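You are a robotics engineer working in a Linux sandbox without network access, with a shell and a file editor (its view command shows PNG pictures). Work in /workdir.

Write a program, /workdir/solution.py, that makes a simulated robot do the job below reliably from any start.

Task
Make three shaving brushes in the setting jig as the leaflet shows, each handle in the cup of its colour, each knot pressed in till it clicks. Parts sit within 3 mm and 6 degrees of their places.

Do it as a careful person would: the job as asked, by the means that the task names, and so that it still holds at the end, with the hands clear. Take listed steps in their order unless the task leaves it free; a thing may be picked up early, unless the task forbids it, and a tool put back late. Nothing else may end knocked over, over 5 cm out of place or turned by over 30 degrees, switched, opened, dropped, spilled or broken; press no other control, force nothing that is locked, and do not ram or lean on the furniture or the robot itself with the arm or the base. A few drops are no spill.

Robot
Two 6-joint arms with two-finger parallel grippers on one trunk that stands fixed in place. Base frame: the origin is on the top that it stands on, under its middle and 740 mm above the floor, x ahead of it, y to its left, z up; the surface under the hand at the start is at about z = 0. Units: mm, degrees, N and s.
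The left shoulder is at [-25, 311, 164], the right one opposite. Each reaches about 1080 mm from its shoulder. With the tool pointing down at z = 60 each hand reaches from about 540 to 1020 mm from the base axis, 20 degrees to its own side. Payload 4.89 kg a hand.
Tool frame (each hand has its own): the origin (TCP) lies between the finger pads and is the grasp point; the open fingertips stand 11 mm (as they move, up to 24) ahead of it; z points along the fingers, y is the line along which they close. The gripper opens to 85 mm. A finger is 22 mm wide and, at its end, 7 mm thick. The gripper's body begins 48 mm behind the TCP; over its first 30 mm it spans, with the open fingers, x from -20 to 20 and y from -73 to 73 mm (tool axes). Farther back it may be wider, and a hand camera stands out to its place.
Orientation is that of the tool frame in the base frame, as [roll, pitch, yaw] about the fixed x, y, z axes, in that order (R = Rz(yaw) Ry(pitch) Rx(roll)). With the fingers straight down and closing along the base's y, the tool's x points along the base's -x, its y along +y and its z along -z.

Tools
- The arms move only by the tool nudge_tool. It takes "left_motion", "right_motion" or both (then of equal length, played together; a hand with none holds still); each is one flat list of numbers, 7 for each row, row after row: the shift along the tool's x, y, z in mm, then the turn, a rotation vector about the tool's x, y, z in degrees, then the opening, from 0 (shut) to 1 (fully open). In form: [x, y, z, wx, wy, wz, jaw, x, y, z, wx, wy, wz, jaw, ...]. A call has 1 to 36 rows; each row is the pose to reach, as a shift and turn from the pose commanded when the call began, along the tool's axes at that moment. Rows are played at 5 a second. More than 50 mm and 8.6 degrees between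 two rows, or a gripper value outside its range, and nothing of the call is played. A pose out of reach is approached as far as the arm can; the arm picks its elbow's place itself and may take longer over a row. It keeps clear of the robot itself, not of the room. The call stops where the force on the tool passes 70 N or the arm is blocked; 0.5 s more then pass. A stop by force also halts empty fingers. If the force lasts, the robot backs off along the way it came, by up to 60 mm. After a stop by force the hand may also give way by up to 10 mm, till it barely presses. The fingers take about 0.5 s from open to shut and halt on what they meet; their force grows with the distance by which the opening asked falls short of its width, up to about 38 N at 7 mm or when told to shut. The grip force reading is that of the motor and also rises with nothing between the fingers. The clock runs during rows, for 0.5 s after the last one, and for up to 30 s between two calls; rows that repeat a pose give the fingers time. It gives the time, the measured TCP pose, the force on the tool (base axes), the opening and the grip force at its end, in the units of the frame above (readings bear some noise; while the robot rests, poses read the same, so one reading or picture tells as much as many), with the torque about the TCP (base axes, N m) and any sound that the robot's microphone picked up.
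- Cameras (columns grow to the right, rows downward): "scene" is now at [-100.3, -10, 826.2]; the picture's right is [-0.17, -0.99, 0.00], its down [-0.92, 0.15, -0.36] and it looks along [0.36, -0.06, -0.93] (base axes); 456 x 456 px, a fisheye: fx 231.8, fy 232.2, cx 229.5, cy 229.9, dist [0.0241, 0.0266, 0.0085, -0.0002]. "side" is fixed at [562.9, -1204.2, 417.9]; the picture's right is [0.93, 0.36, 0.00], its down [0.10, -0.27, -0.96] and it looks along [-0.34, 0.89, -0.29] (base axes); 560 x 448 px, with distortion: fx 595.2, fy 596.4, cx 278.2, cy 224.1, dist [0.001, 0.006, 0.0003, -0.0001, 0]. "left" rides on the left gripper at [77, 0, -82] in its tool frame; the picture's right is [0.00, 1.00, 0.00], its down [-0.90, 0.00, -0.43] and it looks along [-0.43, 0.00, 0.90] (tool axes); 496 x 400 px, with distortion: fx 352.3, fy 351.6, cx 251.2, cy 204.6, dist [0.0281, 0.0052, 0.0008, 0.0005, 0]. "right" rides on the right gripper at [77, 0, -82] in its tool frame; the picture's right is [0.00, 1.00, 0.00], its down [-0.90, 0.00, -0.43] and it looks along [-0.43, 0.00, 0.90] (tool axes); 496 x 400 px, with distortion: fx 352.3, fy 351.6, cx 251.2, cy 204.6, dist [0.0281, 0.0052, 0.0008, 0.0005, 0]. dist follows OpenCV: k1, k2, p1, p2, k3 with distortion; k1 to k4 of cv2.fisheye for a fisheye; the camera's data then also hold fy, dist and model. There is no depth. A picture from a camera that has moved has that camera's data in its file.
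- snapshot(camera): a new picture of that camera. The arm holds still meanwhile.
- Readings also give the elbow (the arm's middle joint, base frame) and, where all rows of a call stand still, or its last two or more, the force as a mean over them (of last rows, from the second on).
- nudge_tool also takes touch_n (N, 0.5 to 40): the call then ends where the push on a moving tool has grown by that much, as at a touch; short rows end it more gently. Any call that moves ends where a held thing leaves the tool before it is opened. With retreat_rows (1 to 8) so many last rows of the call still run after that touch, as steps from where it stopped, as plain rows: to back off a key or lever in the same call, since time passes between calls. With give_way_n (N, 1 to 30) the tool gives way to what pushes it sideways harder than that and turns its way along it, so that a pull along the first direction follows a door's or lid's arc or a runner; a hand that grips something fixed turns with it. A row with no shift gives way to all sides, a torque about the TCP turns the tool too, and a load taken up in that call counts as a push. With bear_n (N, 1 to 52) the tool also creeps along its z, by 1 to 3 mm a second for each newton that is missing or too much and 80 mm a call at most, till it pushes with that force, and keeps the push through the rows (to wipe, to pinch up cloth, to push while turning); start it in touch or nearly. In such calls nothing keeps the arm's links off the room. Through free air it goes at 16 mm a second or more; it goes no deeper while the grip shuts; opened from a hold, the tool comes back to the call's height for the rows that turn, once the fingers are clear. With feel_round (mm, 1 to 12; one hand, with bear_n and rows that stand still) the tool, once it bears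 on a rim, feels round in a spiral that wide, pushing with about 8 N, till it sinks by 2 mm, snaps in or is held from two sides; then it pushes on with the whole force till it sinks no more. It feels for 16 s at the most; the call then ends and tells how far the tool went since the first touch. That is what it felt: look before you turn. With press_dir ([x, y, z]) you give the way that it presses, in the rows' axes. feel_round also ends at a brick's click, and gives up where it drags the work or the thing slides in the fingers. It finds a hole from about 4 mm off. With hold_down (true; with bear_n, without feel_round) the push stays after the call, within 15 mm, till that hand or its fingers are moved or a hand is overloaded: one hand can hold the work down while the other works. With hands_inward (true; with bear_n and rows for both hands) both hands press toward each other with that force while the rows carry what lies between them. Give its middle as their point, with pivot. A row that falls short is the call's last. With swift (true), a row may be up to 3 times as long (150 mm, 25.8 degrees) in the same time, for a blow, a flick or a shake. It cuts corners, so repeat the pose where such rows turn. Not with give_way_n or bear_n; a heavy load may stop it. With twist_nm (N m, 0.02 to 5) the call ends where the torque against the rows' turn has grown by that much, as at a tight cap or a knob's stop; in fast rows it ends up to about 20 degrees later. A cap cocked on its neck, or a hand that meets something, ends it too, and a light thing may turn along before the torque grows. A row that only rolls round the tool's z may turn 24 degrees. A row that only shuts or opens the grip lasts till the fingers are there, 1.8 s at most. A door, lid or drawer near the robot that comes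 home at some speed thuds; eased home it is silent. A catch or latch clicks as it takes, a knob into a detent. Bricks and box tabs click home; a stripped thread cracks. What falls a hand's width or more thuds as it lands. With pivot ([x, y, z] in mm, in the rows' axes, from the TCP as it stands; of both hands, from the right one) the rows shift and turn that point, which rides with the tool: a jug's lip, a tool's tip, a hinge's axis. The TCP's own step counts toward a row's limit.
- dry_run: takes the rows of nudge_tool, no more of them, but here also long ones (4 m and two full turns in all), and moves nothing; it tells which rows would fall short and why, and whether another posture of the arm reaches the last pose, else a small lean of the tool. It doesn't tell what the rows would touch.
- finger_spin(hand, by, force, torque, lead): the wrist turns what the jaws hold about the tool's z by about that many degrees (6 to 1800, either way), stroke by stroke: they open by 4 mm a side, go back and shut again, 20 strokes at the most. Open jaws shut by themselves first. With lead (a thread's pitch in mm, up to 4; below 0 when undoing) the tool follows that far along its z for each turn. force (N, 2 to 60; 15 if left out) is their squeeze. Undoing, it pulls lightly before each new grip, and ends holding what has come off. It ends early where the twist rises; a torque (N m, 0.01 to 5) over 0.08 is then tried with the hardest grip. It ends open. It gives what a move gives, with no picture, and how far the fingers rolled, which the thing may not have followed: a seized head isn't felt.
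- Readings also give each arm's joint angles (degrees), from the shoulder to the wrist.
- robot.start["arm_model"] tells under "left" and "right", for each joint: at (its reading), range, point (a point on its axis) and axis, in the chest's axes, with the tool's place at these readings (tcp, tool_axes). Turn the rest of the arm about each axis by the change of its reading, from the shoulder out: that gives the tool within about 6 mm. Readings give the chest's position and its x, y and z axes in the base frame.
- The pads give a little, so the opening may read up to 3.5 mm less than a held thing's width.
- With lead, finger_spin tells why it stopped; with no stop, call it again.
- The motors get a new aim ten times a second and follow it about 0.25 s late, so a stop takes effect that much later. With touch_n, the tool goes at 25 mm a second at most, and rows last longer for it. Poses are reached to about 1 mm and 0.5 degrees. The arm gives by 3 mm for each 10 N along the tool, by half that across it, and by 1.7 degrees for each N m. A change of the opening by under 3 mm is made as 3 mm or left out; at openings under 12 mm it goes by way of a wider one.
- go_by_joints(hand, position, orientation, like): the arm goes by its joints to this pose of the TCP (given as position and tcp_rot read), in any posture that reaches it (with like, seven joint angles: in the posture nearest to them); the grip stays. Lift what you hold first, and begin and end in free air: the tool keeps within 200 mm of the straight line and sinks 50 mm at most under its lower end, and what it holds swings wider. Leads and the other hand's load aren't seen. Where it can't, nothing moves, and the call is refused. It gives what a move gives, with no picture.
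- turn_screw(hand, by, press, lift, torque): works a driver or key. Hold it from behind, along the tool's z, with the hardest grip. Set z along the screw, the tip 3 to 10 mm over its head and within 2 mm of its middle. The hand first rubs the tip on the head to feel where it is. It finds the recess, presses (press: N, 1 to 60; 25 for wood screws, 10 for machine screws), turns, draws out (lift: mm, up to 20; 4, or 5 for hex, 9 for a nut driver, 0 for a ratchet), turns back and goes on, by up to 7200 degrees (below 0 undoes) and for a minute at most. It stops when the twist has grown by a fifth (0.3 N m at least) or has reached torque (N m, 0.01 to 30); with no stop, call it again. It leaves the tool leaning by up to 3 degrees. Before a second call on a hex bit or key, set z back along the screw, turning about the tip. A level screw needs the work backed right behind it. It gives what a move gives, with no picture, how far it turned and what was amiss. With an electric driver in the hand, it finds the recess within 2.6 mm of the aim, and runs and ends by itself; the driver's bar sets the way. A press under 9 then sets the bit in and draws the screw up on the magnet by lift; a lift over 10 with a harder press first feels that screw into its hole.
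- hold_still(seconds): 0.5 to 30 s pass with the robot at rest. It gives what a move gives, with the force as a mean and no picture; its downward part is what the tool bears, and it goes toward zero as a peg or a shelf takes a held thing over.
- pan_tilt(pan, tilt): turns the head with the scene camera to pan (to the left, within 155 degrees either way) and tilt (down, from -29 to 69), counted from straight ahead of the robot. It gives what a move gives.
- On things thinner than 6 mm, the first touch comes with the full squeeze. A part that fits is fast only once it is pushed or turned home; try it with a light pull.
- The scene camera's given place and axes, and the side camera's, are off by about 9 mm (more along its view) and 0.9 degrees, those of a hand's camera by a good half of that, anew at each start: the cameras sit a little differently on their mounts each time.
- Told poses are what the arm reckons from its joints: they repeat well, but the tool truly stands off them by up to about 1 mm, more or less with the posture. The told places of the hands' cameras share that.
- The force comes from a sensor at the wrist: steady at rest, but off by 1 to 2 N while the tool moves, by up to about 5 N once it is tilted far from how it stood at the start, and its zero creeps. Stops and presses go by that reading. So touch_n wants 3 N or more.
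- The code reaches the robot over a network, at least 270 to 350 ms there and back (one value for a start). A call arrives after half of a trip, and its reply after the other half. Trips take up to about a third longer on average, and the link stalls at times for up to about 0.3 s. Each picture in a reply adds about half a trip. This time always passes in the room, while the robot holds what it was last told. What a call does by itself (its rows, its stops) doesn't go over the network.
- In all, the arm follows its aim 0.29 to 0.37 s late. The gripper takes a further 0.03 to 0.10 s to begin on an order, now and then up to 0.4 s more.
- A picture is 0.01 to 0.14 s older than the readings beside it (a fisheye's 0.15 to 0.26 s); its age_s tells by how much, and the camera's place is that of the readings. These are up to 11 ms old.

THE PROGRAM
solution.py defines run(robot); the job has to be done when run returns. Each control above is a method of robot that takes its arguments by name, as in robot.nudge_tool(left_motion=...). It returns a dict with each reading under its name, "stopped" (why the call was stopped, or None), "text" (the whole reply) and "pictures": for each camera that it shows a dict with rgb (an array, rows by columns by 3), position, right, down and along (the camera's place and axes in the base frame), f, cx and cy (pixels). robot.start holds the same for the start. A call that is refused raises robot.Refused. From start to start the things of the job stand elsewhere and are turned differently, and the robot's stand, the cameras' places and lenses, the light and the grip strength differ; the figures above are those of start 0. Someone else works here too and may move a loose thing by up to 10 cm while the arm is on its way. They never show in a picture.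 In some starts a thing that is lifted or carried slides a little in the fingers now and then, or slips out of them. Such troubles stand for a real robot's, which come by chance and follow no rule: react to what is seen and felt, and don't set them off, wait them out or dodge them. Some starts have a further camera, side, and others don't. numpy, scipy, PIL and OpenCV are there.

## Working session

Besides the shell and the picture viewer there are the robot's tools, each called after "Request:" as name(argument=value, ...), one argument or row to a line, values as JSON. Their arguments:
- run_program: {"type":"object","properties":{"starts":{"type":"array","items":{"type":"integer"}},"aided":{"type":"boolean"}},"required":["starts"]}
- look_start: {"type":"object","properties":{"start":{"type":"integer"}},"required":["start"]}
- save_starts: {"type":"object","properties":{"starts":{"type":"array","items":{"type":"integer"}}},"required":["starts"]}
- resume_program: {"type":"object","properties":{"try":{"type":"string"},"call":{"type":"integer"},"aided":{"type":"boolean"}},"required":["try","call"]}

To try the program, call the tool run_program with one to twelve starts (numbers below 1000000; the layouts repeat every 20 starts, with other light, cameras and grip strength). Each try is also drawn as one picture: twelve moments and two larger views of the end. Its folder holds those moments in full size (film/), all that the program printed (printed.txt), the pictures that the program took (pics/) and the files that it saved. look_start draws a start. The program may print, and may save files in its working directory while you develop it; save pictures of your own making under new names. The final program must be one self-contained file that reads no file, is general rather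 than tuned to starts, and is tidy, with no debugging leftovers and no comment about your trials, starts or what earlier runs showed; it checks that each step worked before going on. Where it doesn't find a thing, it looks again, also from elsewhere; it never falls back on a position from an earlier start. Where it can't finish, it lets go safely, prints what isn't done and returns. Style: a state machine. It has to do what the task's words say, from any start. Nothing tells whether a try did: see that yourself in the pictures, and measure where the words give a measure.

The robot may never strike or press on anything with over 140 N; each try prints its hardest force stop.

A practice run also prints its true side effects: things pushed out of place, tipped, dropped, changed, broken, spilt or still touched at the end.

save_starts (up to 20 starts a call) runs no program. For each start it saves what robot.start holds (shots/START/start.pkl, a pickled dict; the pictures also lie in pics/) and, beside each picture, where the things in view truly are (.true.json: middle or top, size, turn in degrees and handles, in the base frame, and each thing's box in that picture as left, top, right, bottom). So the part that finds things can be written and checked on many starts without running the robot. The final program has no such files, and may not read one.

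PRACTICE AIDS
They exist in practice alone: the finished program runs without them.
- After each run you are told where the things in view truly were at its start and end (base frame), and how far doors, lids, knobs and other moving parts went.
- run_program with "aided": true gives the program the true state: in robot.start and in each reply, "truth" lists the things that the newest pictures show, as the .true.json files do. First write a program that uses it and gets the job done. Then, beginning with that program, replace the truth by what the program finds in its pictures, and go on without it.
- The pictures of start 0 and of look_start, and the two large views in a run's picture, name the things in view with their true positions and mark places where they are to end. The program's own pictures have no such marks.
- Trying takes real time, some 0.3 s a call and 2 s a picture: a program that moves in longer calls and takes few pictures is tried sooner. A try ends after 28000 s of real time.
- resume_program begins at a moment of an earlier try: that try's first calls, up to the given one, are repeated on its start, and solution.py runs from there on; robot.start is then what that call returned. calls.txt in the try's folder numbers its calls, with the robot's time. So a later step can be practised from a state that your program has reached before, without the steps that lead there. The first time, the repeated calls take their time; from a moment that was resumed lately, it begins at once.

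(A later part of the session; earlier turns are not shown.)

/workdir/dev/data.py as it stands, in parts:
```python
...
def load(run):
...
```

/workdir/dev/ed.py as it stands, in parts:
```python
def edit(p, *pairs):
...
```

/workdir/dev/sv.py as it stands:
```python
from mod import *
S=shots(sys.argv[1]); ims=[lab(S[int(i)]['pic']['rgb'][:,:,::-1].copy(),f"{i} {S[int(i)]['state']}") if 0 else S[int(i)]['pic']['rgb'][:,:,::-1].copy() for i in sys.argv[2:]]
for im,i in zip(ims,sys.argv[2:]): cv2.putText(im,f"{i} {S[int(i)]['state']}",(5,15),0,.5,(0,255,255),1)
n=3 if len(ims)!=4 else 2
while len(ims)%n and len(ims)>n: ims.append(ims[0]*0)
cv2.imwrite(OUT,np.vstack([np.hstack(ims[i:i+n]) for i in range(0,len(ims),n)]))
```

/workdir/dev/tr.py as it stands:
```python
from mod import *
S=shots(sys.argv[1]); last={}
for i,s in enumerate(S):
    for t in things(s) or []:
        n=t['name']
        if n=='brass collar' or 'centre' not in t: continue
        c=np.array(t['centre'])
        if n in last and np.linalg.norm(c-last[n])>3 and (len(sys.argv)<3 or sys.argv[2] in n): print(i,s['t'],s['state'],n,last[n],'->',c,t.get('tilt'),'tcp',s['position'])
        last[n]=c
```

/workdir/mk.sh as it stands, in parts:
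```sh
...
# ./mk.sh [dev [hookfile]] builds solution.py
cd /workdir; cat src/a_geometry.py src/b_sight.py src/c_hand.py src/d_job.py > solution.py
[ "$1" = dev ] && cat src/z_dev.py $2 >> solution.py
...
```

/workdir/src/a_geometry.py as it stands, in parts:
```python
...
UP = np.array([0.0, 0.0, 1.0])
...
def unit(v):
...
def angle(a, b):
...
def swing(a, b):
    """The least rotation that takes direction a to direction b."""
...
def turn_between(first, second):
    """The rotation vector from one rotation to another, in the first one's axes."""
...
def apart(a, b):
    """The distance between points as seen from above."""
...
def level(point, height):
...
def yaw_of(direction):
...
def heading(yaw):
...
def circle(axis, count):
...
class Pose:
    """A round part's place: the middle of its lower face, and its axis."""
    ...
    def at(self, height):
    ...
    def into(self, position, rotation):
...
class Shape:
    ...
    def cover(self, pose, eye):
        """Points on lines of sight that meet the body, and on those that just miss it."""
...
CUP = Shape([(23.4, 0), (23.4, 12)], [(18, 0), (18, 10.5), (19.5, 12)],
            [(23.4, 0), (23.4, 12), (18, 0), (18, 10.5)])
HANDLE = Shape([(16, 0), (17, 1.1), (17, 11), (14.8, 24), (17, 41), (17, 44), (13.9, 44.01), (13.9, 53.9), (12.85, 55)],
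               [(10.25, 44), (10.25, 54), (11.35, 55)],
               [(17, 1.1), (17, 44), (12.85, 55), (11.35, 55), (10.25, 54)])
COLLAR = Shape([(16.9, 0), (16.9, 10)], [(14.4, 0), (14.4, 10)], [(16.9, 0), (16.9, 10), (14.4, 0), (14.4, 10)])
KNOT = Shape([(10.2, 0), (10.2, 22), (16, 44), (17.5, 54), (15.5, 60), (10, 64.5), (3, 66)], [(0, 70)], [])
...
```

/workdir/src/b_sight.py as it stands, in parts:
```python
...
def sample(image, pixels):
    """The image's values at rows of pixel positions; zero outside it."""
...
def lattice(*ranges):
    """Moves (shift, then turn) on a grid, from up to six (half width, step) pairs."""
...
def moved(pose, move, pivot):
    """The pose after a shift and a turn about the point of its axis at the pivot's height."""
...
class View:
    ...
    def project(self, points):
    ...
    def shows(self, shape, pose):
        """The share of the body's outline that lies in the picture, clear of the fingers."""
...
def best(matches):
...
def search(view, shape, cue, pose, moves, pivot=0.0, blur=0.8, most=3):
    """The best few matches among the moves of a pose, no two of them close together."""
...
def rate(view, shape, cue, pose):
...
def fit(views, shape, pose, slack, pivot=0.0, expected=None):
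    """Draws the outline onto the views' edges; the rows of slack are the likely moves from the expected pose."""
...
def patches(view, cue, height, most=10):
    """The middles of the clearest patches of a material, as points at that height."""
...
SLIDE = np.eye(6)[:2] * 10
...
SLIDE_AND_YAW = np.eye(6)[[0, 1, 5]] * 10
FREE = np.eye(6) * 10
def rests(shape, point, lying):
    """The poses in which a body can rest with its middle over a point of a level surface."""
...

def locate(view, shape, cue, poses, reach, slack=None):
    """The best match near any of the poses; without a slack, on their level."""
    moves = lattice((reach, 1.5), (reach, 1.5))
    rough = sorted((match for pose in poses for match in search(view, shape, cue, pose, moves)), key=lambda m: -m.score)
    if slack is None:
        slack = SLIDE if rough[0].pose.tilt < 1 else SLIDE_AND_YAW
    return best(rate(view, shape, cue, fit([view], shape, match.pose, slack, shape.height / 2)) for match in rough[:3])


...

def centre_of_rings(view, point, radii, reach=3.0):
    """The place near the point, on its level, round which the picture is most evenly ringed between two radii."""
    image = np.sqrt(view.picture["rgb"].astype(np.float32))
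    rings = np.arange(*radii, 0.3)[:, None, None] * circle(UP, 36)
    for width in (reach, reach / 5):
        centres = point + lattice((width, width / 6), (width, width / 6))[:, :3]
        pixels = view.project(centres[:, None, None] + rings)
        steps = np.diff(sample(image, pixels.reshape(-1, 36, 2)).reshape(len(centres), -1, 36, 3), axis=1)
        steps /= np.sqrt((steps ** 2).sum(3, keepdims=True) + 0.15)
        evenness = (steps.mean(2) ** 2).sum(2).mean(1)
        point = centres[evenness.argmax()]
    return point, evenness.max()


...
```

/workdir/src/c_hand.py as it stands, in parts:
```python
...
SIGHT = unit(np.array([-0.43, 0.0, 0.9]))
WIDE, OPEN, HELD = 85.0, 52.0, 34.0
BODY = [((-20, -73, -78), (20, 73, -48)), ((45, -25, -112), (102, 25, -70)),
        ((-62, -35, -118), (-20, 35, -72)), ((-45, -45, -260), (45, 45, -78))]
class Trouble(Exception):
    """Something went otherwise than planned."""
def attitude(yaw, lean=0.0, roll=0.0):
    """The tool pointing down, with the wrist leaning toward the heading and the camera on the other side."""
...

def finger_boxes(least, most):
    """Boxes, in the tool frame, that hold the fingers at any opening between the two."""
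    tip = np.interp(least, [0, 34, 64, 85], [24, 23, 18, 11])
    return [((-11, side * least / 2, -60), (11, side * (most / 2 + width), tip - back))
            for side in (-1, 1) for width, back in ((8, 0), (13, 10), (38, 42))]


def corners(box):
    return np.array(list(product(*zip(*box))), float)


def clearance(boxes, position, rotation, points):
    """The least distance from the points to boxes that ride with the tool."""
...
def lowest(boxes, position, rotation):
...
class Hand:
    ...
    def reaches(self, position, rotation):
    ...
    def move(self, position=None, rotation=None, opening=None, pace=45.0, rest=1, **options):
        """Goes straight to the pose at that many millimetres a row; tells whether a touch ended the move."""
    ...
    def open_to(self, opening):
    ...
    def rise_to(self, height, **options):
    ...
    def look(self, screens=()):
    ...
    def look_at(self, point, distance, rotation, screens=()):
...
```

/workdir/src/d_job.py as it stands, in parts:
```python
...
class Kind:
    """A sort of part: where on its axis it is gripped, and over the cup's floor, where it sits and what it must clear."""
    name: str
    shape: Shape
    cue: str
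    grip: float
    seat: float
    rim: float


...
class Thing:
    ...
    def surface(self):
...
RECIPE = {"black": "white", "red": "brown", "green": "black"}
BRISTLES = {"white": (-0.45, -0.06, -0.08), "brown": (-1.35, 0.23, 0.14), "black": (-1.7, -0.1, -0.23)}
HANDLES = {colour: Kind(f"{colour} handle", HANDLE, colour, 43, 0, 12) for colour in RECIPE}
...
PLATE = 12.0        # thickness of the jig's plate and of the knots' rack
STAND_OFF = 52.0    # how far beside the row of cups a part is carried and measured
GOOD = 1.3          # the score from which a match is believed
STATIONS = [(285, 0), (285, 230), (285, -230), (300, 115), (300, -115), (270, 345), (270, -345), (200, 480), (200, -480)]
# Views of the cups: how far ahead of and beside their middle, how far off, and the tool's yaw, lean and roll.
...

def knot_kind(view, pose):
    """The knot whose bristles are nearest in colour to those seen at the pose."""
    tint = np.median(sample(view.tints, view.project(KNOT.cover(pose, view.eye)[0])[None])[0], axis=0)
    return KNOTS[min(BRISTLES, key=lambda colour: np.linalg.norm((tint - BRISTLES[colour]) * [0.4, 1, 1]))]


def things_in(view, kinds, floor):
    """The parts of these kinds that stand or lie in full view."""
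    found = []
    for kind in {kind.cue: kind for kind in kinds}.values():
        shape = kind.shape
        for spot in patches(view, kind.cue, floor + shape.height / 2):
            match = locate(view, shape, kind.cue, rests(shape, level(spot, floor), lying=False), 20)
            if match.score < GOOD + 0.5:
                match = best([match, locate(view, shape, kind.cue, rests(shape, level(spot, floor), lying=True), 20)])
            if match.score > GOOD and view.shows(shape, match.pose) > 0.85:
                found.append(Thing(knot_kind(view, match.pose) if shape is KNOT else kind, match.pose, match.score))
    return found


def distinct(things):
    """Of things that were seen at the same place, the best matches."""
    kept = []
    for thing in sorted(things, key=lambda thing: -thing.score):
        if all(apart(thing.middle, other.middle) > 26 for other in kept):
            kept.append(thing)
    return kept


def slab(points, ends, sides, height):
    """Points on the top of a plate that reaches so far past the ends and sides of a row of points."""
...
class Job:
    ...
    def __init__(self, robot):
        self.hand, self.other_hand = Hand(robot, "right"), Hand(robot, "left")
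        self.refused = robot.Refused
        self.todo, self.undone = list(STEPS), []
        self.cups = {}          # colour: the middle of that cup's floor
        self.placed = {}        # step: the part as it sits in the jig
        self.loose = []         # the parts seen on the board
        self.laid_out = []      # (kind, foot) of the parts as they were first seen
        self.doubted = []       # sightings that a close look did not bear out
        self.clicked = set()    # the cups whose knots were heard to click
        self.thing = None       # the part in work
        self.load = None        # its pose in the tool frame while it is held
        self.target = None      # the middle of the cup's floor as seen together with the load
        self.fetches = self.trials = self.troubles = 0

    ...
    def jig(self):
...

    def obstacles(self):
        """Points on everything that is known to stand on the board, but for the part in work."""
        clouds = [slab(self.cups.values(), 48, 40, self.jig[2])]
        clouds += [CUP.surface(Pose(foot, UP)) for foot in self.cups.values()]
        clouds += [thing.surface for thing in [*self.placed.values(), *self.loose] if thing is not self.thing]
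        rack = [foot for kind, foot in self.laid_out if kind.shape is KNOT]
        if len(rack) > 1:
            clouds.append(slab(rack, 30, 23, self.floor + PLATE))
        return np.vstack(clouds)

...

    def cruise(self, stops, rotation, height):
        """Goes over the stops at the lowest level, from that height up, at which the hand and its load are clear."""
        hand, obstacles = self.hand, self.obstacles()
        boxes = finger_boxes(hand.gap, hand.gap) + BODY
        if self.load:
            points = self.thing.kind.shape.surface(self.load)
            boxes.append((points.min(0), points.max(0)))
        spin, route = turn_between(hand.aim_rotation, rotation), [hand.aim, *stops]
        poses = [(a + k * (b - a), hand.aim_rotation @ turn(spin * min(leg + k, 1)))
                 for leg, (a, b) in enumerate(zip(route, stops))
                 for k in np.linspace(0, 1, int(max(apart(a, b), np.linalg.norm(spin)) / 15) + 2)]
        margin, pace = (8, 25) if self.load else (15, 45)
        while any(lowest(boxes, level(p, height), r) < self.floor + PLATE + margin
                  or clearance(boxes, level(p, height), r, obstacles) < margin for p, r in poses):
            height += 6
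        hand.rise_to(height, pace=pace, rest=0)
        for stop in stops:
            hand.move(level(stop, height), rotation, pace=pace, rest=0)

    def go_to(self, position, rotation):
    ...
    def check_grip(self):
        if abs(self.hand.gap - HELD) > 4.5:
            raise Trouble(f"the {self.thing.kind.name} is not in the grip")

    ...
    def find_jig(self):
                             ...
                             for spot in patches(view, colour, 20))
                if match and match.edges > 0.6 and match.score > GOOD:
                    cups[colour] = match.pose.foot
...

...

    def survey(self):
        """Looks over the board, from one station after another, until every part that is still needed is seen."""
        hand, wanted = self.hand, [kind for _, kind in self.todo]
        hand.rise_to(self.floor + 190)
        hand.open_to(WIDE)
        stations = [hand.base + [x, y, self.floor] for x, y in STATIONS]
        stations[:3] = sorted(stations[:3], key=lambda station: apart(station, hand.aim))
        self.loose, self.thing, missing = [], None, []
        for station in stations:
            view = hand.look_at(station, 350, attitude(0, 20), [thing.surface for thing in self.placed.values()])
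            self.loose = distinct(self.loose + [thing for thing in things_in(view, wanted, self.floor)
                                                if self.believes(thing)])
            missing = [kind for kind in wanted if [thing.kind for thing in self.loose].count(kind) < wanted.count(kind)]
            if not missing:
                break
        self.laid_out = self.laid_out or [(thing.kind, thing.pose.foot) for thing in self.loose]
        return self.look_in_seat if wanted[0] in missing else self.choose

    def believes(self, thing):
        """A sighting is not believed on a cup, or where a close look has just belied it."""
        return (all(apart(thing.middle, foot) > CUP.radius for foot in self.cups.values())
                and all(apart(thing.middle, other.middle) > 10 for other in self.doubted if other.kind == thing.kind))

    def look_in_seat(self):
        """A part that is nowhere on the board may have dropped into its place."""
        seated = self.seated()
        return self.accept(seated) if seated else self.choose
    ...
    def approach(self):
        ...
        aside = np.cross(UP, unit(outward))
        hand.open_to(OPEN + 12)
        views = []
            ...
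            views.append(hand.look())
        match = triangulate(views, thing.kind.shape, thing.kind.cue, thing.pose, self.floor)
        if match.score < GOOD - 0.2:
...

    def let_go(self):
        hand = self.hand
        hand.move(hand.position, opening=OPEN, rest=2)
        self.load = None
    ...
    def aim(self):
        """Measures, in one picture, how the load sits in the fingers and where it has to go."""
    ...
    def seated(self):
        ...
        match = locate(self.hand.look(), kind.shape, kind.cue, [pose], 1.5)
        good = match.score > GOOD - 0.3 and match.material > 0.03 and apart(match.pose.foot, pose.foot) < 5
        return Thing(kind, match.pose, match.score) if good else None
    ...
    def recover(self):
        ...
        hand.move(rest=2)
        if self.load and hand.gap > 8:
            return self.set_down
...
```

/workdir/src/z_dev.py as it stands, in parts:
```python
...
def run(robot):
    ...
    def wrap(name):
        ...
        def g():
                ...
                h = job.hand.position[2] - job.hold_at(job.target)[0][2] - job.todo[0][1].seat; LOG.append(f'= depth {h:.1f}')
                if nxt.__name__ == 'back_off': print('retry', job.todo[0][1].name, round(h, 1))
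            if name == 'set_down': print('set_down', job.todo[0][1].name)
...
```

```bash
cd /workdir/dev; python - <<'EOF'
from ed import edit
edit('b_sight.py',
(('def locate(','def centre_of_rings'),'''def variants(shape, pose):
    """Poses that are easily taken for this one: turned or end for end if it lies, leaning if it stands."""
    if pose.tilt > 60:
        turns = [(end + yaw) * UP for end in (0, 180) for yaw in range(-12, 13, 4)]
    else:
        turns = [0 * UP] + [lean * heading(yaw) for lean in (15, 30) for yaw in range(0, 360, 30)]
    return [moved(pose, np.r_[0, 0, 0, vector], shape.height / 2) for vector in turns]


def locate(view, shape, cue, poses, reach, slack=None):
    """The best match near any of the poses; without a slack, on their level."""
    moves = lattice(*[(reach, 1.5 if reach < 12 else 2.0)] * 2)
    rough = sorted((match for pose in poses for match in search(view, shape, cue, pose, moves)), key=lambda m: -m.score)
    if slack is None:
        slack = SLIDE if rough[0].pose.tilt < 1 else SLIDE_AND_YAW
    return best(rate(view, shape, cue, fit([view], shape, match.pose, slack, shape.height / 2)) for match in rough[:3])


def triangulate(views, shape, cue, poses, floor):
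    """The worse of two views' matches of a body near one of the poses, at the height and tilt that suit both."""
    middle, options = shape.height / 2, []
    first = locate(views[0], shape, cue, poses, 10).pose
    sight = np.r_[unit(views[0].eye - first.at(middle)), 0, 0, 0]
    moves = (np.arange(-14, 25, 2.0)[:, None, None] * sight + lattice((1, 1), (1, 1))).reshape(-1, 6)
    for rough in search(views[1], shape, cue, first, moves):
        pose = fit(views, shape, rough.pose, FREE, middle)
        if pose.tilt < 10 and abs(pose.at(middle)[2] - middle - floor) < (5 if shape is KNOT else 2.5):
            pose = fit(views[1:], shape, Pose(level(pose.at(middle), floor), UP), SLIDE)
        options.append(min((rate(view, shape, cue, pose) for view in views), key=lambda match: match.score))
    return best(options)


'''))
edit('d_job.py',
('''    """A sort of part: where on its axis it is gripped, and over the cup's floor, where it sits and what it must clear."""
    name: str
    shape: Shape
    cue: str
    grip: float
    seat: float
    rim: float
''','''    """A sort of part."""
    name: str
    shape: Shape
    cue: str
    grip: float     # where on its axis it is gripped
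    seat: float     # how high over the cup's floor its foot comes to sit
    rim: float      # the height of the rim that its foot has to pass
    least: float    # the lowest score of a true match, seen from close by
'''),
(('BRISTLES =','STEPS ='),'''BRISTLES = {"white": (-0.75, -0.05, -0.08), "brown": (-1.58, 0.24, 0.17), "black": (-2.1, -0.08, -0.22)}
HANDLES = {colour: Kind(f"{colour} handle", HANDLE, colour, 43, 0, 12, 1.1) for colour in RECIPE}
BRASS = Kind("collar", COLLAR, "brass", 5, 44, 55, 1.3)
KNOTS = {colour: Kind(f"{colour} knot", KNOT, "bristle", 57, 44, 55, 0.85) for colour in BRISTLES}
'''),
('''GOOD = 1.3          # the score from which a match is believed
''','''LEAFLET = 195.0     # how far behind the row of cups the leaflet stands
FAIR, SURE = 1.2, 1.5   # scores of matches seen from afar
'''),
('match.edges > 0.6 and match.score > GOOD','match.edges > 0.6 and match.score > FAIR'),
(('def knot_kind','def distinct'),'''def knot_kind(view, pose):
    """The knot whose bristles are nearest in colour to those at the pose, as set against the board round them."""
    around = pose.at(KNOT.height / 2) + np.arange(30, 70, 5)[:, None, None] * circle(UP, 36)
    pixels = view.project(around.reshape(-1, 3))[None]
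    ground = sample(view.tints, pixels)[sample(view.clear, pixels) > 0.99]
    tints = sample(view.tints, view.project(KNOT.cover(pose, view.eye)[0])[None])[0]
    tints -= np.median(ground[ground[:, 0] >= np.median(ground[:, 0])], axis=0)
    tint = np.r_[np.percentile(tints[:, 0], 20), np.median(tints[:, 1:], axis=0)]
    return KNOTS[min(BRISTLES, key=lambda colour: np.linalg.norm((tint - BRISTLES[colour]) * [0.4, 1, 1]))]


def things_in(view, kinds, floor, on_bench):
    """The parts of these kinds that stand or lie in full view."""
    found = []
    for kind in {kind.cue: kind for kind in kinds}.values():
        shape, cue = kind.shape, kind.cue
        for spot in filter(on_bench, patches(view, cue, floor + shape.height / 2)):
            match = locate(view, shape, cue, rests(shape, level(spot, floor), lying=False), 20)
            if match.score < 1.9:
                lying = locate(view, shape, cue, rests(shape, level(spot, floor), lying=True), 18).pose
                match = best([match, locate(view, shape, cue, variants(shape, lying), 5)])
            if match.score > FAIR and view.shows(shape, match.pose) > 0.85:
                found.append(Thing(knot_kind(view, match.pose) if shape is KNOT else kind, match.pose, match.score))
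    return found


'''),
('''        self.target = None ''','''        self.width = HELD       # how wide it is between the fingers
        self.all_seen = False   # whether every part's place is known
        self.target = None '''),
(('    def obstacles(self)','    def cruise'),'''    def behind_jig(self, points):
        return (points - self.jig) @ heading(self.yaw)

    def obstacles(self):
        """Points on everything that is known to stand on the board, but for the part in work."""
        plate = slab(self.cups.values(), 48, 40, self.jig[2])
        clouds = [plate[(np.abs(self.behind_jig(plate)) < 33) | (apart(plate, self.jig) > 100)]]
        clouds += [CUP.surface(Pose(foot, UP)) for foot in self.cups.values()]
        clouds += [thing.surface for thing in [*self.placed.values(), *self.loose] if thing is not self.thing]
        rack = [foot for kind, foot in self.laid_out if kind.shape is KNOT]
        if len(rack) > 1:
            clouds.append(slab(rack, 30, 23, self.floor + PLATE))
        return np.vstack(clouds)

    def fits(self, position, rotation, width, obstacles, margin):
        """Whether the hand has room at the pose to open from that width, keeps off the leaflet, and gets there."""
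        boxes = finger_boxes(width, opening_for(width)) + BODY
        room = min(clearance(boxes, position - back * rotation[:, 2], rotation, obstacles) for back in (0, 20, 45))
        wrist = self.behind_jig(position - 250 * rotation[:, 2])
        return (room > margin and wrist < max(LEAFLET - 25, self.behind_jig(position) + 1)
                and lowest(BODY, position, rotation) > self.floor + 8 and self.hand.reaches(position, rotation))

'''),
('''        while any(lowest(boxes, level(p, height), r) < self.floor + PLATE + margin
''','''        ground = self.floor + (PLATE if self.all_seen else KNOT.height)
        while any(lowest(boxes, level(p, height), r) < ground + margin
'''),
('abs(self.hand.gap - HELD) > 4.5','abs(self.hand.gap - self.width) > 4.5'),
(('    def survey','    def look_in_seat'),'''    def survey(self):
        """Looks over the board, from one station after another, until every part that is still loose is seen."""
        hand, wanted = self.hand, [kind for _, kind in self.todo + self.undone]
        hand.rise_to(self.floor + 190)
        hand.open_to(WIDE)
        stations = [hand.base + [x, y, self.floor] for x, y in STATIONS]
        stations[:3] = sorted(stations[:3], key=lambda station: apart(station, hand.aim))
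        self.loose, self.thing, sure, missing = [], None, [], []
        for station in stations:
            view = hand.look_at(station, 350, attitude(0, 20), [thing.surface for thing in self.placed.values()])
            seen = things_in(view, wanted, self.floor, lambda spot: self.behind_jig(spot) < LEAFLET + 15)
            self.loose = distinct(self.loose + list(filter(self.believes, seen)))
            sure = [thing for thing in self.loose if thing.score > SURE]
            missing = [kind for kind in wanted if sum(thing.kind == kind for thing in sure) < wanted.count(kind)]
            if not missing:
                break
        self.all_seen = not missing
        self.laid_out = self.laid_out or [(thing.kind, thing.pose.foot) for thing in sure]
        return self.look_in_seat if wanted[0] in missing else self.choose

    def believes(self, thing):
        """A sighting is not believed on a cup, or where a close look has just belied it."""
        return (all(apart(thing.middle, foot) > CUP.radius for foot in self.cups.values())
                and all(apart(thing.middle, other.middle) > 20 for other in self.doubted if other.kind == thing.kind))

'''),
('hand.open_to(OPEN + 12)','hand.open_to(64)'),
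(('        match = triangulate(','    def let_go'),'''        kind, before = thing.kind, thing.middle
        match = triangulate(views, kind.shape, kind.cue, [thing.pose], self.floor)
        if match.score < 1.9 or match.pose.tilt > 1:
            other = triangulate(views, kind.shape, kind.cue, variants(kind.shape, thing.pose), self.floor)
            match = other if other.score > match.score + 0.1 else match
        if match.score < kind.least:
            self.doubted.append(thing)
            raise Trouble(f"the {kind.name} is no longer where it was seen")
        thing.pose = match.pose
        if kind.shape is KNOT:
            thing.kind = knot_kind(views[1], thing.pose)
        return self.grasp if thing.kind == kind and np.linalg.norm(thing.middle - before) < 6 else self.choose

    def plan_grasp(self):
        """The tool's pose, the place of the grip on the part's axis, and the part's width there.

        The fingers close across the part, with the tool as nearly along its axis as there is room for.
        A part that lies against something is taken by its ends.
        """
        pose, kind, obstacles = self.thing.pose, self.thing.kind, self.obstacles()
        support, along = self.thing.surface[:, 2].min(), yaw_of(pose.axis)
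        yaws = [*(self.yaw + np.arange(-120, 121, 15)), along, along + 180]
        ways = [(0, yaw, lean, kind.grip, HELD) for yaw, lean in product(yaws, (0, 8, -8, 16, 25, 35, 45))
                if abs(heading(yaw + 90) @ pose.axis) < 0.15]
        if pose.tilt > 60:
            ways += [(150, along + side, lean, kind.shape.height / 2, kind.shape.height)
                     for side, lean in product((-90, 90), (0, 20))]
        options = []
        for cost, yaw, lean, grip, width in ways:
            rotation, turned = attitude(yaw, lean), angle(heading(yaw), heading(self.yaw))
            cost += angle(-rotation[:, 2], pose.axis) + turned / 30
            sunk = support + 1.5 - lowest(finger_boxes(width, width), pose.at(grip), rotation)
            for more, margin in product((0, 5, 10), (6, 1.5)):
                back = max(sunk / -rotation[2, 2], 0) + more
                if back < fingertip(width) - 2 and turned <= 135:
                    position = pose.at(grip) - back * rotation[:, 2]
                    options.append((cost + more + 2 * (6 - margin), position, rotation, grip, width, margin))
        for _, position, rotation, grip, width, margin in sorted(options, key=lambda option: option[0]):
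            if self.fits(position, rotation, width, obstacles, margin):
                return position, rotation, grip, width
        raise Trouble(f"there is no room to take the {kind.name}")

    def grasp(self):
        hand, thing, kind = self.hand, self.thing, self.thing.kind
        position, rotation, grip, self.width = self.plan_grasp()
        hand.open_to(opening_for(self.width))
        self.go_to(position - 45 * rotation[:, 2], rotation)
        if hand.move(position, pace=4, touch_n=6):
            if np.linalg.norm(hand.position - position) > 6:
                raise Trouble(f"the fingers met something on their way to the {kind.name}")
            hand.move(hand.position - 3 * rotation[:, 2])
        match = locate(hand.look(), kind.shape, kind.cue, [thing.pose], 4)
        if match.score < kind.least - 0.2 or apart(match.pose.at(grip), thing.pose.at(grip)) > 4:
            raise Trouble(f"the {kind.name} is not between the fingers")
        hand.move(opening=0, rest=3)
        hand.clicks, self.trials = 0, 0
        self.load = match.pose.into(hand.position, hand.rotation)
        self.load.foot[1] -= self.load.at(grip)[1]
        self.doubted.append(thing)
        self.check_grip()
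        self.doubted = []
        if kind.shape is KNOT and apart(thing.pose.foot, self.cups[self.todo[0][0]]) < 5:
            return self.press
        return self.carry if angle(self.load.axis, -UP) < 10 else self.set_down

    def set_down(self):
        """Stands the load on a free place to take it anew; if the grip does not allow that, lays it along the jig."""
        hand, shape, obstacles = self.hand, self.thing.kind.shape, self.obstacles()
        known = [*self.cups.values(), *(foot for _, foot in self.laid_out)]
        board = cv2.convexHull(np.float32(known)[:, :2].copy())
        spots = [spot for spot in level(self.jig, self.floor) + lattice((300, 15), (300, 15))[:, :3]
                 if cv2.pointPolygonTest(board, tuple(spot[:2]), True) > -25]
        spots.sort(key=lambda spot: apart(spot, hand.aim) / 10 - min(apart(obstacles, spot).min(), 75))
        holds = [attitude(self.yaw + yaw) for yaw in (0, 90, -90)]
        holds = [hold for hold in holds if abs(hold @ self.load.axis @ heading(self.yaw)) < 0.3] or holds
        holds.sort(key=lambda hold: np.linalg.norm(turn_between(hand.rotation, hold)))
        for spot, hold in product(spots[:40], holds):
            held = hold @ self.load.axis
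            rest = max(rests(shape, spot, lying=angle(held, UP) > 55), key=lambda pose: pose.axis @ held)
            rotation = swing(held, rest.axis) @ hold
            position = rest.foot - rotation @ self.load.foot
            if self.fits(position + 2 * UP, rotation, self.width, obstacles, 8):
                break
        else:
            raise Trouble("there is no free place to set the part down")
        self.cruise([position], rotation, max(hand.aim[2], position[2]) + 20)
        hand.move(position + 20 * UP, pace=25)
        hand.move(position - 10 * UP, pace=2.5, touch_n=5)
        self.let_go()
        self.thing.pose = rest
        return self.choose

'''),
('opening=OPEN, rest=2','opening=opening_for(self.width), rest=2'),
('match.score > GOOD - 0.3 and match.material > 0.03 and','match.score > kind.least and match.material > 0.03 and'),
('self.load and hand.gap > 8','self.load and hand.gap > 5'))
edit('c_hand.py',
('WIDE, OPEN, HELD = 85.0, 52.0, 34.0','WIDE, HELD = 85.0, 34.0'),
(('def finger_boxes','def corners'),'''def opening_for(width):
    return min(width + 18, WIDE)


def fingertip(opening):
    """How far the fingertips stand ahead of the TCP."""
    return np.interp(opening, [0, 34, 64, 85], [24, 23, 18, 11])


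def finger_boxes(least, most):
    """Boxes, in the tool frame, that hold the fingers at any opening between the two."""
    return [((-11, side * least / 2, -60), (11, side * (most / 2 + width), fingertip(least) - back))
            for side in (-1, 1) for width, back in ((8, 0), (13, 10), (38, 42))]


'''))
EOF
cd ..; grep -n "OPEN\|GOOD" src/*.py; ./mk.sh dev dev/hook_drop.py
```

```text
src/b_sight.py:77:        grain = cv2.morphologyEx(grain, cv2.MORPH_OPEN, np.ones((7, 7)))
```

Request:
run_program(
  starts=[5,9,10,11],
  aided=true,
)

```text
start 5: the program ran to its end; ended at 968 s after 578 calls; force stops 0; side effects: none; picture: runs/013_start5/film.png
truly, at the start (base frame, mm): black handle middle [390.0, -180.0, 37.0], turned -90.0 degrees; brass collar middle [250.0, -105.0, 14.0], turned -90.0 degrees; red handle middle [250.0, -180.0, 37.0], turned -90.0 degrees; brass collar middle [320.0, -105.0, 14.0], turned -90.0 degrees; green handle middle [320.0, -180.0, 37.0], turned -90.0 degrees; brass collar middle [390.0, -105.0, 14.0], turned -90.0 degrees; white bristle knot middle [320.0, -595.0, 42.0], turned -90.0 degrees; brown bristle knot middle [390.0, -595.0, 42.0], turned -90.0 degrees; black bristle knot middle [250.0, -595.0, 42.0], turned -90.0 degrees; blue work t-shirt middle [107.0, -1003.0, 44.0], its own corners (two of the hem, then the upper outer ends) [[116.0, -1097.0, 3.0], [89.0, -993.0, 2.0], [236.0, -1084.0, 12.0], [48.0, -1072.0, 1.0]], the middle of its top edge [140.0, -893.0, 5.0], 12% lying open
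truly, at the end (base frame, mm): black handle middle [310.0, -301.0, 49.0], turned -90.0 degrees; brass collar middle [310.0, -460.0, 70.0], turned -149.0 degrees; red handle middle [310.0, -379.0, 49.0], turned 64.0 degrees; brass collar middle [310.0, -380.0, 70.0], turned -85.0 degrees; green handle middle [310.0, -460.0, 49.0], turned -90.0 degrees; brass collar middle [310.0, -300.0, 70.0], turned -80.0 degrees; white bristle knot middle [310.0, -301.0, 98.0], turned -90.0 degrees; brown bristle knot middle [310.0, -379.0, 98.0], turned 129.0 degrees; black bristle knot middle [310.0, -460.0, 98.0], turned -105.0 degrees; setting jig middle [310.0, -380.0, 21.0], turned -90.0 degrees; shaving brush kit board middle [335.0, -380.0, 11.0], turned -90.0 degrees; leaflet middle [623.0, -459.0, 133.0], turned -89.0 degrees
DROP red handle [361.5, -314.9, 173.5] tilt 14
carry: the held thing left the tool
grasp: the red handle is not between the fingers
grasp: the fingers met something on their way to the red handle
grasp: the fingers met something on their way to the red handle
set_down red handle
DROP collar [320.1, -105.1, 116.8] tilt 21
carry: the held thing left the tool
grasp: the collar is not between the fingers
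carry: stopped in row 8 (right hand): the held thing left the tool; the commanded pose is now the measured one
grasp: there is no room to take the collar
DROP brown knot [362.0, -489.0, 152.2] tilt 28
carry: the held thing left the tool
set_down brown knot
set_down brown knot

start 9: the program ran to its end; ended at 558 s after 339 calls; force stops 0; side effects: none; picture: runs/013_start9/film.png
truly, at the start (base frame, mm): black handle middle [390.0, -180.0, 37.0], turned -90.0 degrees; brass collar middle [250.0, -105.0, 14.0], turned -90.0 degrees; red handle middle [250.0, -180.0, 37.0], turned -90.0 degrees; brass collar middle [320.0, -105.0, 14.0], turned -90.0 degrees; green handle middle [320.0, -180.0, 37.0], turned -90.0 degrees; brass collar middle [390.0, -105.0, 14.0], turned -90.0 degrees; white bristle knot middle [320.0, -595.0, 42.0], turned -90.0 degrees; brown bristle knot middle [390.0, -595.0, 42.0], turned -90.0 degrees; black bristle knot middle [250.0, -595.0, 42.0], turned -90.0 degrees; setting jig middle [310.0, -380.0, 21.0], turned -90.0 degrees; shaving brush kit board middle [335.0, -380.0, 11.0], turned -90.0 degrees; leaflet middle [617.0, -376.0, 133.0], turned -90.0 degrees
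truly, at the end (base frame, mm): black handle middle [310.0, -300.0, 49.0], turned -90.0 degrees; brass collar middle [309.0, -460.0, 70.0], turned -86.0 degrees; red handle middle [309.0, -380.0, 49.0], turned -90.0 degrees; brass collar middle [309.0, -380.0, 70.0], turned -90.0 degrees; green handle middle [310.0, -460.0, 49.0], turned -90.0 degrees; brass collar middle [310.0, -300.0, 70.0], turned -90.0 degrees; white bristle knot middle [319.0, -706.0, 24.0], turned -95.0 degrees; brown bristle knot middle [390.0, -595.0, 42.0], turned -90.0 degrees; black bristle knot middle [250.0, -595.0, 42.0], turned -90.0 degrees; setting jig middle [310.0, -380.0, 21.0], turned -90.0 degrees; shaving brush kit board middle [335.0, -380.0, 11.0], turned -90.0 degrees
DROP black handle [389.2, -179.1, 125.9] tilt 0
carry: the held thing left the tool
DROP collar [291.3, -159.3, 107.9] tilt 0
carry: the held thing left the tool
DROP white knot [320.5, -595.1, 143.3] tilt 7
carry: the held thing left the tool
grasp: the arm fell 32 mm short
grasp: the arm fell 27 mm short
recover: the arm fell 28 mm short
recover: the arm fell 30 mm short
recover: the arm fell 30 mm short
recover: the arm fell 30 mm short
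recover: the arm fell 30 mm short
recover: the arm fell 30 mm short
recover: the arm fell 30 mm short
recover: the arm fell 30 mm short
recover: the arm fell 30 mm short
recover: the arm fell 30 mm short
recover: the arm fell 30 mm short
recover: the arm fell 30 mm short
recover: the arm fell 30 mm short
recover: the arm fell 30 mm short
recover: the arm fell 30 mm short
recover: the arm fell 30 mm short
recover: the arm fell 30 mm short
recover: the arm fell 30 mm short
recover: the arm fell 30 mm short
recover: the arm fell 30 mm short
recover: the arm fell 30 mm short
recover: the arm fell 30 mm short
recover: the arm fell 30 mm short
recover: the arm fell 30 mm short
recover: the arm fell 30 mm short
Not done: the white knot of the brush in the black cup
Not done: the brown knot of the brush in the red cup
Not done: the black knot of the brush in the green cup

start 10: the program ran to its end; ended at 2016 s after 1088 calls; force stops 0; side effects: none; picture: runs/013_start10/film.png
truly, at the start (base frame, mm): black handle middle [390.0, -180.0, 37.0], turned -90.0 degrees; brass collar middle [250.0, -105.0, 14.0], turned -90.0 degrees; red handle middle [250.0, -180.0, 37.0], turned -90.0 degrees; brass collar middle [320.0, -105.0, 14.0], turned -90.0 degrees; green handle middle [320.0, -180.0, 37.0], turned -90.0 degrees; brass collar middle [390.0, -105.0, 14.0], turned -90.0 degrees; white bristle knot middle [320.0, -595.0, 42.0], turned -90.0 degrees; brown bristle knot middle [390.0, -595.0, 42.0], turned -90.0 degrees; black bristle knot middle [250.0, -595.0, 42.0], turned -90.0 degrees; blue work t-shirt middle [107.0, -1003.0, 44.0], its own corners (two of the hem, then the upper outer ends) [[116.0, -1097.0, 3.0], [89.0, -993.0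, 2.0], [236.0, -1084.0, 12.0], [48.0, -1072.0, 1.0]], the middle of its top edge [140.0, -893.0, 5.0], 12% lying open; leaflet middle [612.0, -390.0, 133.0], turned -89.0 degrees
truly, at the end (base frame, mm): black handle middle [311.0, -300.0, 49.0], turned -90.0 degrees; brass collar middle [310.0, -380.0, 70.0], turned -87.0 degrees; red handle middle [310.0, -380.0, 49.0], turned -90.0 degrees; brass collar middle [312.0, -300.0, 70.0], turned -90.0 degrees; green handle middle [310.0, -460.0, 49.0], turned -90.0 degrees; brass collar middle [348.0, -425.0, 23.0], turned -89.0 degrees; white bristle knot middle [320.0, -595.0, 42.0], turned -90.0 degrees; brown bristle knot middle [310.0, -380.0, 98.0], turned -90.0 degrees; black bristle knot middle [250.0, -595.0, 42.0], turned -90.0 degrees; setting jig middle [310.0, -380.0, 21.0], turned -90.0 degrees; shaving brush kit board middle [335.0, -380.0, 11.0], turned -90.0 degrees; leaflet middle [612.0, -390.0, 133.0], turned -89.0 degrees
DROP green handle [320.1, -179.6, 129.9] tilt 7
carry: the held thing left the tool
check: the collar is not seen in its place
retry collar 10.8
retry collar 10.8
retry collar 10.5
retry collar 10.4
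retry collar 11.0
retry collar 11.0
retry collar 11.1
retry collar 11.1
set_down collar
retry collar 11.0
retry collar 11.1
retry collar 10.8
retry collar 11.0
retry collar 10.7
retry collar 11.0
retry collar 11.3
retry collar 11.7
set_down collar
retry collar 10.7
retry collar 10.8
retry collar 10.9
retry collar 11.1
retry collar 10.7
retry collar 10.6
retry collar 11.4
retry collar 11.4
set_down collar
retry collar 10.6
retry collar 11.0
retry collar 11.2
retry collar 10.8
retry collar 10.8
retry collar 11.0
retry collar 11.0
retry collar 11.1
set_down collar
retry collar 10.8
retry collar 10.5
retry collar 10.7
retry collar 11.1
retry collar 10.9
retry collar 11.2
retry collar 11.1
retry collar 11.3
set_down collar
retry collar 10.8
retry collar 11.0
retry collar 10.7
retry collar 11.0
retry collar 10.8
retry collar 10.8
retry collar 11.4
retry collar 11.2
set_down collar
retry collar 11.3
retry collar 10.9
retry collar 10.7
retry collar 10.4
retry collar 10.8
retry collar 11.1
retry collar 11.3
retry collar 11.4
set_down collar
DROP collar [397.1, -226.6, 171.3] tilt 21
carry: the held thing left the tool
DROP collar [361.3, -437.0, 169.9] tilt 21
carry: the held thing left the tool
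grasp: there is no room to take the collar
grasp: there is no room to take the collar
grasp: there is no room to take the collar
grasp: there is no room to take the collar
grasp: there is no room to take the collar
Not done: the collar of the brush in the black cup
Not done: the white knot of the brush in the black cup
Not done: the collar of the brush in the green cup
Not done: the black knot of the brush in the green cup

start 11: the program ran to its end; ended at 2630 s after 1470 calls; force stops 0; side effects: none; picture: runs/013_start11/film.png
truly, at the start (base frame, mm): black handle middle [390.0, -180.0, 37.0], turned -90.0 degrees; brass collar middle [250.0, -105.0, 14.0], turned -90.0 degrees; red handle middle [250.0, -180.0, 37.0], turned -90.0 degrees; brass collar middle [320.0, -105.0, 14.0], turned -90.0 degrees; green handle middle [320.0, -180.0, 37.0], turned -90.0 degrees; brass collar middle [390.0, -105.0, 14.0], turned -90.0 degrees; white bristle knot middle [320.0, -595.0, 42.0], turned -90.0 degrees; brown bristle knot middle [390.0, -595.0, 42.0], turned -90.0 degrees; black bristle knot middle [250.0, -595.0, 42.0], turned -90.0 degrees; blue work t-shirt middle [107.0, -1003.0, 44.0], its own corners (two of the hem, then the upper outer ends) [[116.0, -1097.0, 3.0], [89.0, -993.0, 2.0], [236.0, -1084.0, 12.0], [48.0, -1072.0, 1.0]], the middle of its top edge [140.0, -893.0, 5.0], 12% lying open
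truly, at the end (base frame, mm): black handle middle [311.0, -300.0, 49.0], turned -91.0 degrees; brass collar middle [309.0, -380.0, 70.0], turned -87.0 degrees; red handle middle [310.0, -380.0, 49.0], turned 153.0 degrees; brass collar middle [311.0, -300.0, 70.0], turned -91.0 degrees; green handle middle [309.0, -460.0, 49.0], turned -90.0 degrees; brass collar middle [360.0, -294.0, 17.0], turned -87.0 degrees; white bristle knot middle [320.0, -595.0, 42.0], turned -90.0 degrees; brown bristle knot middle [310.0, -380.0, 98.0], turned -90.0 degrees; black bristle knot middle [250.0, -595.0, 42.0], turned -90.0 degrees; setting jig middle [310.0, -380.0, 21.0], turned -90.0 degrees; shaving brush kit board middle [335.0, -380.0, 11.0], turned -90.0 degrees; leaflet middle [605.0, -347.0, 133.0], turned -91.0 degrees
 the tool
set_down red handle
set_down red handle
DROP collar [362.3, -282.8, 117.2] tilt 21
carry: the held thing left the tool
check: the collar is not seen in its place
retry collar 10.4
retry collar 10.5
retry collar 10.6
retry collar 10.4
retry collar 10.4
retry collar 10.3
retry collar 10.3
retry collar 10.6
set_down collar
retry collar 10.4
retry collar 10.3
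retry collar 10.1
retry collar 10.2
retry collar 10.4
retry collar 10.6
retry collar 10.3
retry collar 11.0
set_down collar
retry collar 10.6
retry collar 10.4
retry collar 10.4
retry collar 10.3
retry collar 10.4
retry collar 10.3
retry collar 10.5
retry collar 10.9
set_down collar
retry collar 10.6
retry collar 10.4
retry collar 10.7
retry collar 10.3
retry collar 10.3
retry collar 10.5
retry collar 10.8
retry collar 11.0
set_down collar
retry collar 10.4
retry collar 10.4
retry collar 10.5
retry collar 10.5
retry collar 10.8
retry collar 10.8
retry collar 11.3
retry collar 11.2
set_down collar
retry collar 10.3
retry collar 10.7
retry collar 10.5
retry collar 10.4
retry collar 10.5
retry collar 10.6
retry collar 10.6
retry collar 11.0
set_down collar
retry collar 10.2
retry collar 10.2
retry collar 10.5
retry collar 10.8
retry collar 10.6
retry collar 10.1
retry collar 10.5
retry collar 10.4
set_down collar
retry collar 10.5
retry collar 10.5
retry collar 10.5
retry collar 10.3
retry collar 10.5
retry collar 10.8
retry collar 11.1
retry collar 10.8
set_down collar
retry collar 10.7
retry collar 10.3
retry collar 10.6
retry collar 10.7
retry collar 10.4
retry collar 10.4
retry collar 10.7
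retry collar 11.3
set_down collar
retry collar 10.1
retry collar 10.6
retry collar 10.5
retry collar 10.7
retry collar 10.5
retry collar 10.5
retry collar 10.9
retry collar 10.9
set_down collar
grasp: there is no room to take the collar
grasp: there is no room to take the collar
grasp: there is no room to take the collar
grasp: there is no room to take the collar
grasp: there is no room to take the collar
grasp: there is no room to take the collar
grasp: there is no room to take the collar
grasp: there is no room to take the collar
grasp: there is no room to take the collar
grasp: there is no room to take the collar
grasp: there is no room to take the collar
grasp: there is no room to take the collar
Not done: the collar of the brush in the black cup
Not done: the white knot of the brush in the black cup
Not done: the collar of the brush in the green cup
Not done: the black knot of the brush in the green cup
```

```bash
cd /workdir; sed -i "s/if nxt.__name__ == 'back_off': print(/if nxt.__name__ == 'back_off' and job.trials == 2: print(/" src/z_dev.py; for r in 013_start10 013_start11; do grep -B3 -m1 "TROUBLE the collar is not seen" runs/$r/log.txt | cut -c1-150; grep -A6 -m1 "^look_in_seat" runs/$r/log.txt | grep "~"; done; grep -B22 -A8 -m1 "TROUBLE the arm fell" runs/013_start9/log.txt | cut -c1-150; cd dev; python tr.py 013_start5 leaflet
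```

```text
  t=338.1 n=2 p=[309.8, -299.8, 150.2] r=[179.9, -0.1, 179.9] F=[0.1, -0.1, 0.1] gap=52.4  
  SNAP 45
  ~ locate [ 309.3 -300.3   65.5] tilt 0 e 0.79 m 0.00
TROUBLE the collar is not seen in its place
  ~ locate [ 309.1 -300.6   65.5] tilt 0 e 0.80 m -0.01
  t=437.0 n=2 p=[310.3, -299.5, 151.0] r=[179.8, -0.1, 179.9] F=[0.3, 0.3, 0.1] gap=52.5  
  SNAP 52
  ~ locate [ 309.5 -300.3   65.4] tilt 0 e 0.81 m -0.03
TROUBLE the collar is not seen in its place
  ~ locate [ 309.6 -300.4   65.4] tilt 0 e 0.80 m -0.02
  t=434.7 n=2 p=[320.4, -598.2, 199.0] r=[173.3, 0.2, 179.9] F=[0.3, -0.5, 0.1] gap=0.0  
  t=436.7 n=2 p=[320.4, -598.3, 198.9] r=[173.3, 0.2, 179.9] F=[0.3, -0.5, 0.2] gap=85.0  
  t=438.6 n=5 p=[356.2, -650.7, 254.4] r=[-179.9, -19.7, -179.8] F=[0.1, 0.4, 1.8] gap=85.0  
  SNAP 54
= brown knot [390.0, -595.0, 42.0] 0 2.39; black knot [249.0, -595.0, 42.0] 0 2.32; white knot [319.0, -705.0, 25.0] 81 1.69
choose ('black', 'white knot')
approach ('black', 'white knot')
  t=441.3 n=2 p=[356.2, -650.6, 254.3] r=[-179.9, -19.7, -179.8] F=[0.1, 0.3, 1.7] gap=64.0  
  t=442.9 n=3 p=[359.4, -669.0, 254.7] r=[180.0, 0.1, -179.8] F=[-0.3, 0.1, 0.5] gap=64.0  
  t=445.1 n=6 p=[358.7, -667.2, 150.3] r=[179.8, 0.0, -179.8] F=[0.2, 0.1, 1.0] gap=64.0  
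  SNAP 55
  t=447.0 n=2 p=[317.8, -704.9, 150.6] r=[179.8, 0.1, -179.8] F=[0.2, -0.1, 0.4] gap=64.0  
  t=448.8 n=3 p=[318.1, -705.1, 125.0] r=[179.8, 0.0, 179.9] F=[0.6, -0.2, 0.6] gap=64.0  
  SNAP 56
  ~ triangulate [ 318.  -737.7   18. ] tilt 77 e 0.44 m 0.55
  ~ triangulate [ 315.4 -729.7   21.3] tilt 82 e 0.43 m 0.56
= [ 318.  -737.7   18. ] [-0.    0.97  0.22]
grasp ('black', 'white knot')
  dry every row is in reach
  t=451.6 n=2 p=[318.1, -705.1, 124.8] r=[179.8, 0.0, 179.7] F=[0.6, -0.2, 0.7] gap=52.1  
  t=455.6 n=15 p=[317.9, -647.1, 125.5] r=[179.8, -45.0, -90.0] F=[0.2, 2.9, 1.2] gap=52.1  
  t=457.0 n=4 p=[318.3, -647.0, 97.6] r=[179.8, -45.1, -90.1] F=[-0.4, 2.9, 2.4] gap=52.1  
TROUBLE the arm fell 32 mm short
recover ('black', 'white knot')
  t=458.6 n=3 p=[318.2, -646.9, 97.6] r=[179.8, -45.1, -90.1] F=[-0.6, 3.0, 2.3] gap=52.1  
  t=460.4 n=4 p=[317.6, -625.9, 119.0] r=[179.8, -45.1, -90.1] F=[-0.3, 2.2, 1.5] gap=52.1  
survey ('black', 'white knot')
  t=462.0 n=3 p=[317.2, -625.5, 199.5] r=[179.7, -45.0, -90.0] F=[0.1, 3.0, 1.8] gap=52.1  
  t=463.6 n=2 p=[317.4, -625.6, 199.4] r=[179.8, -45.1, -90.1] F=[-0.1, 3.0, 1.6] gap=85.0  
  t=467.5 n=15 p=[356.0, -650.8, 254.4] r=[180.0, -20.1, -179.7] F=[-0.3, -0.2, 2.2] gap=85.0  
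  SNAP 57
24 172.8 grasp leaflet [ 608. -422.  133.] -> [ 620. -449.  133.] 0 tcp [ 499.4 -225.6   35.9]
31 234.6 survey leaflet [ 620. -449.  133.] -> [ 623. -458.  133.] 0 tcp [ 356.3 -189.1  254.5]
```

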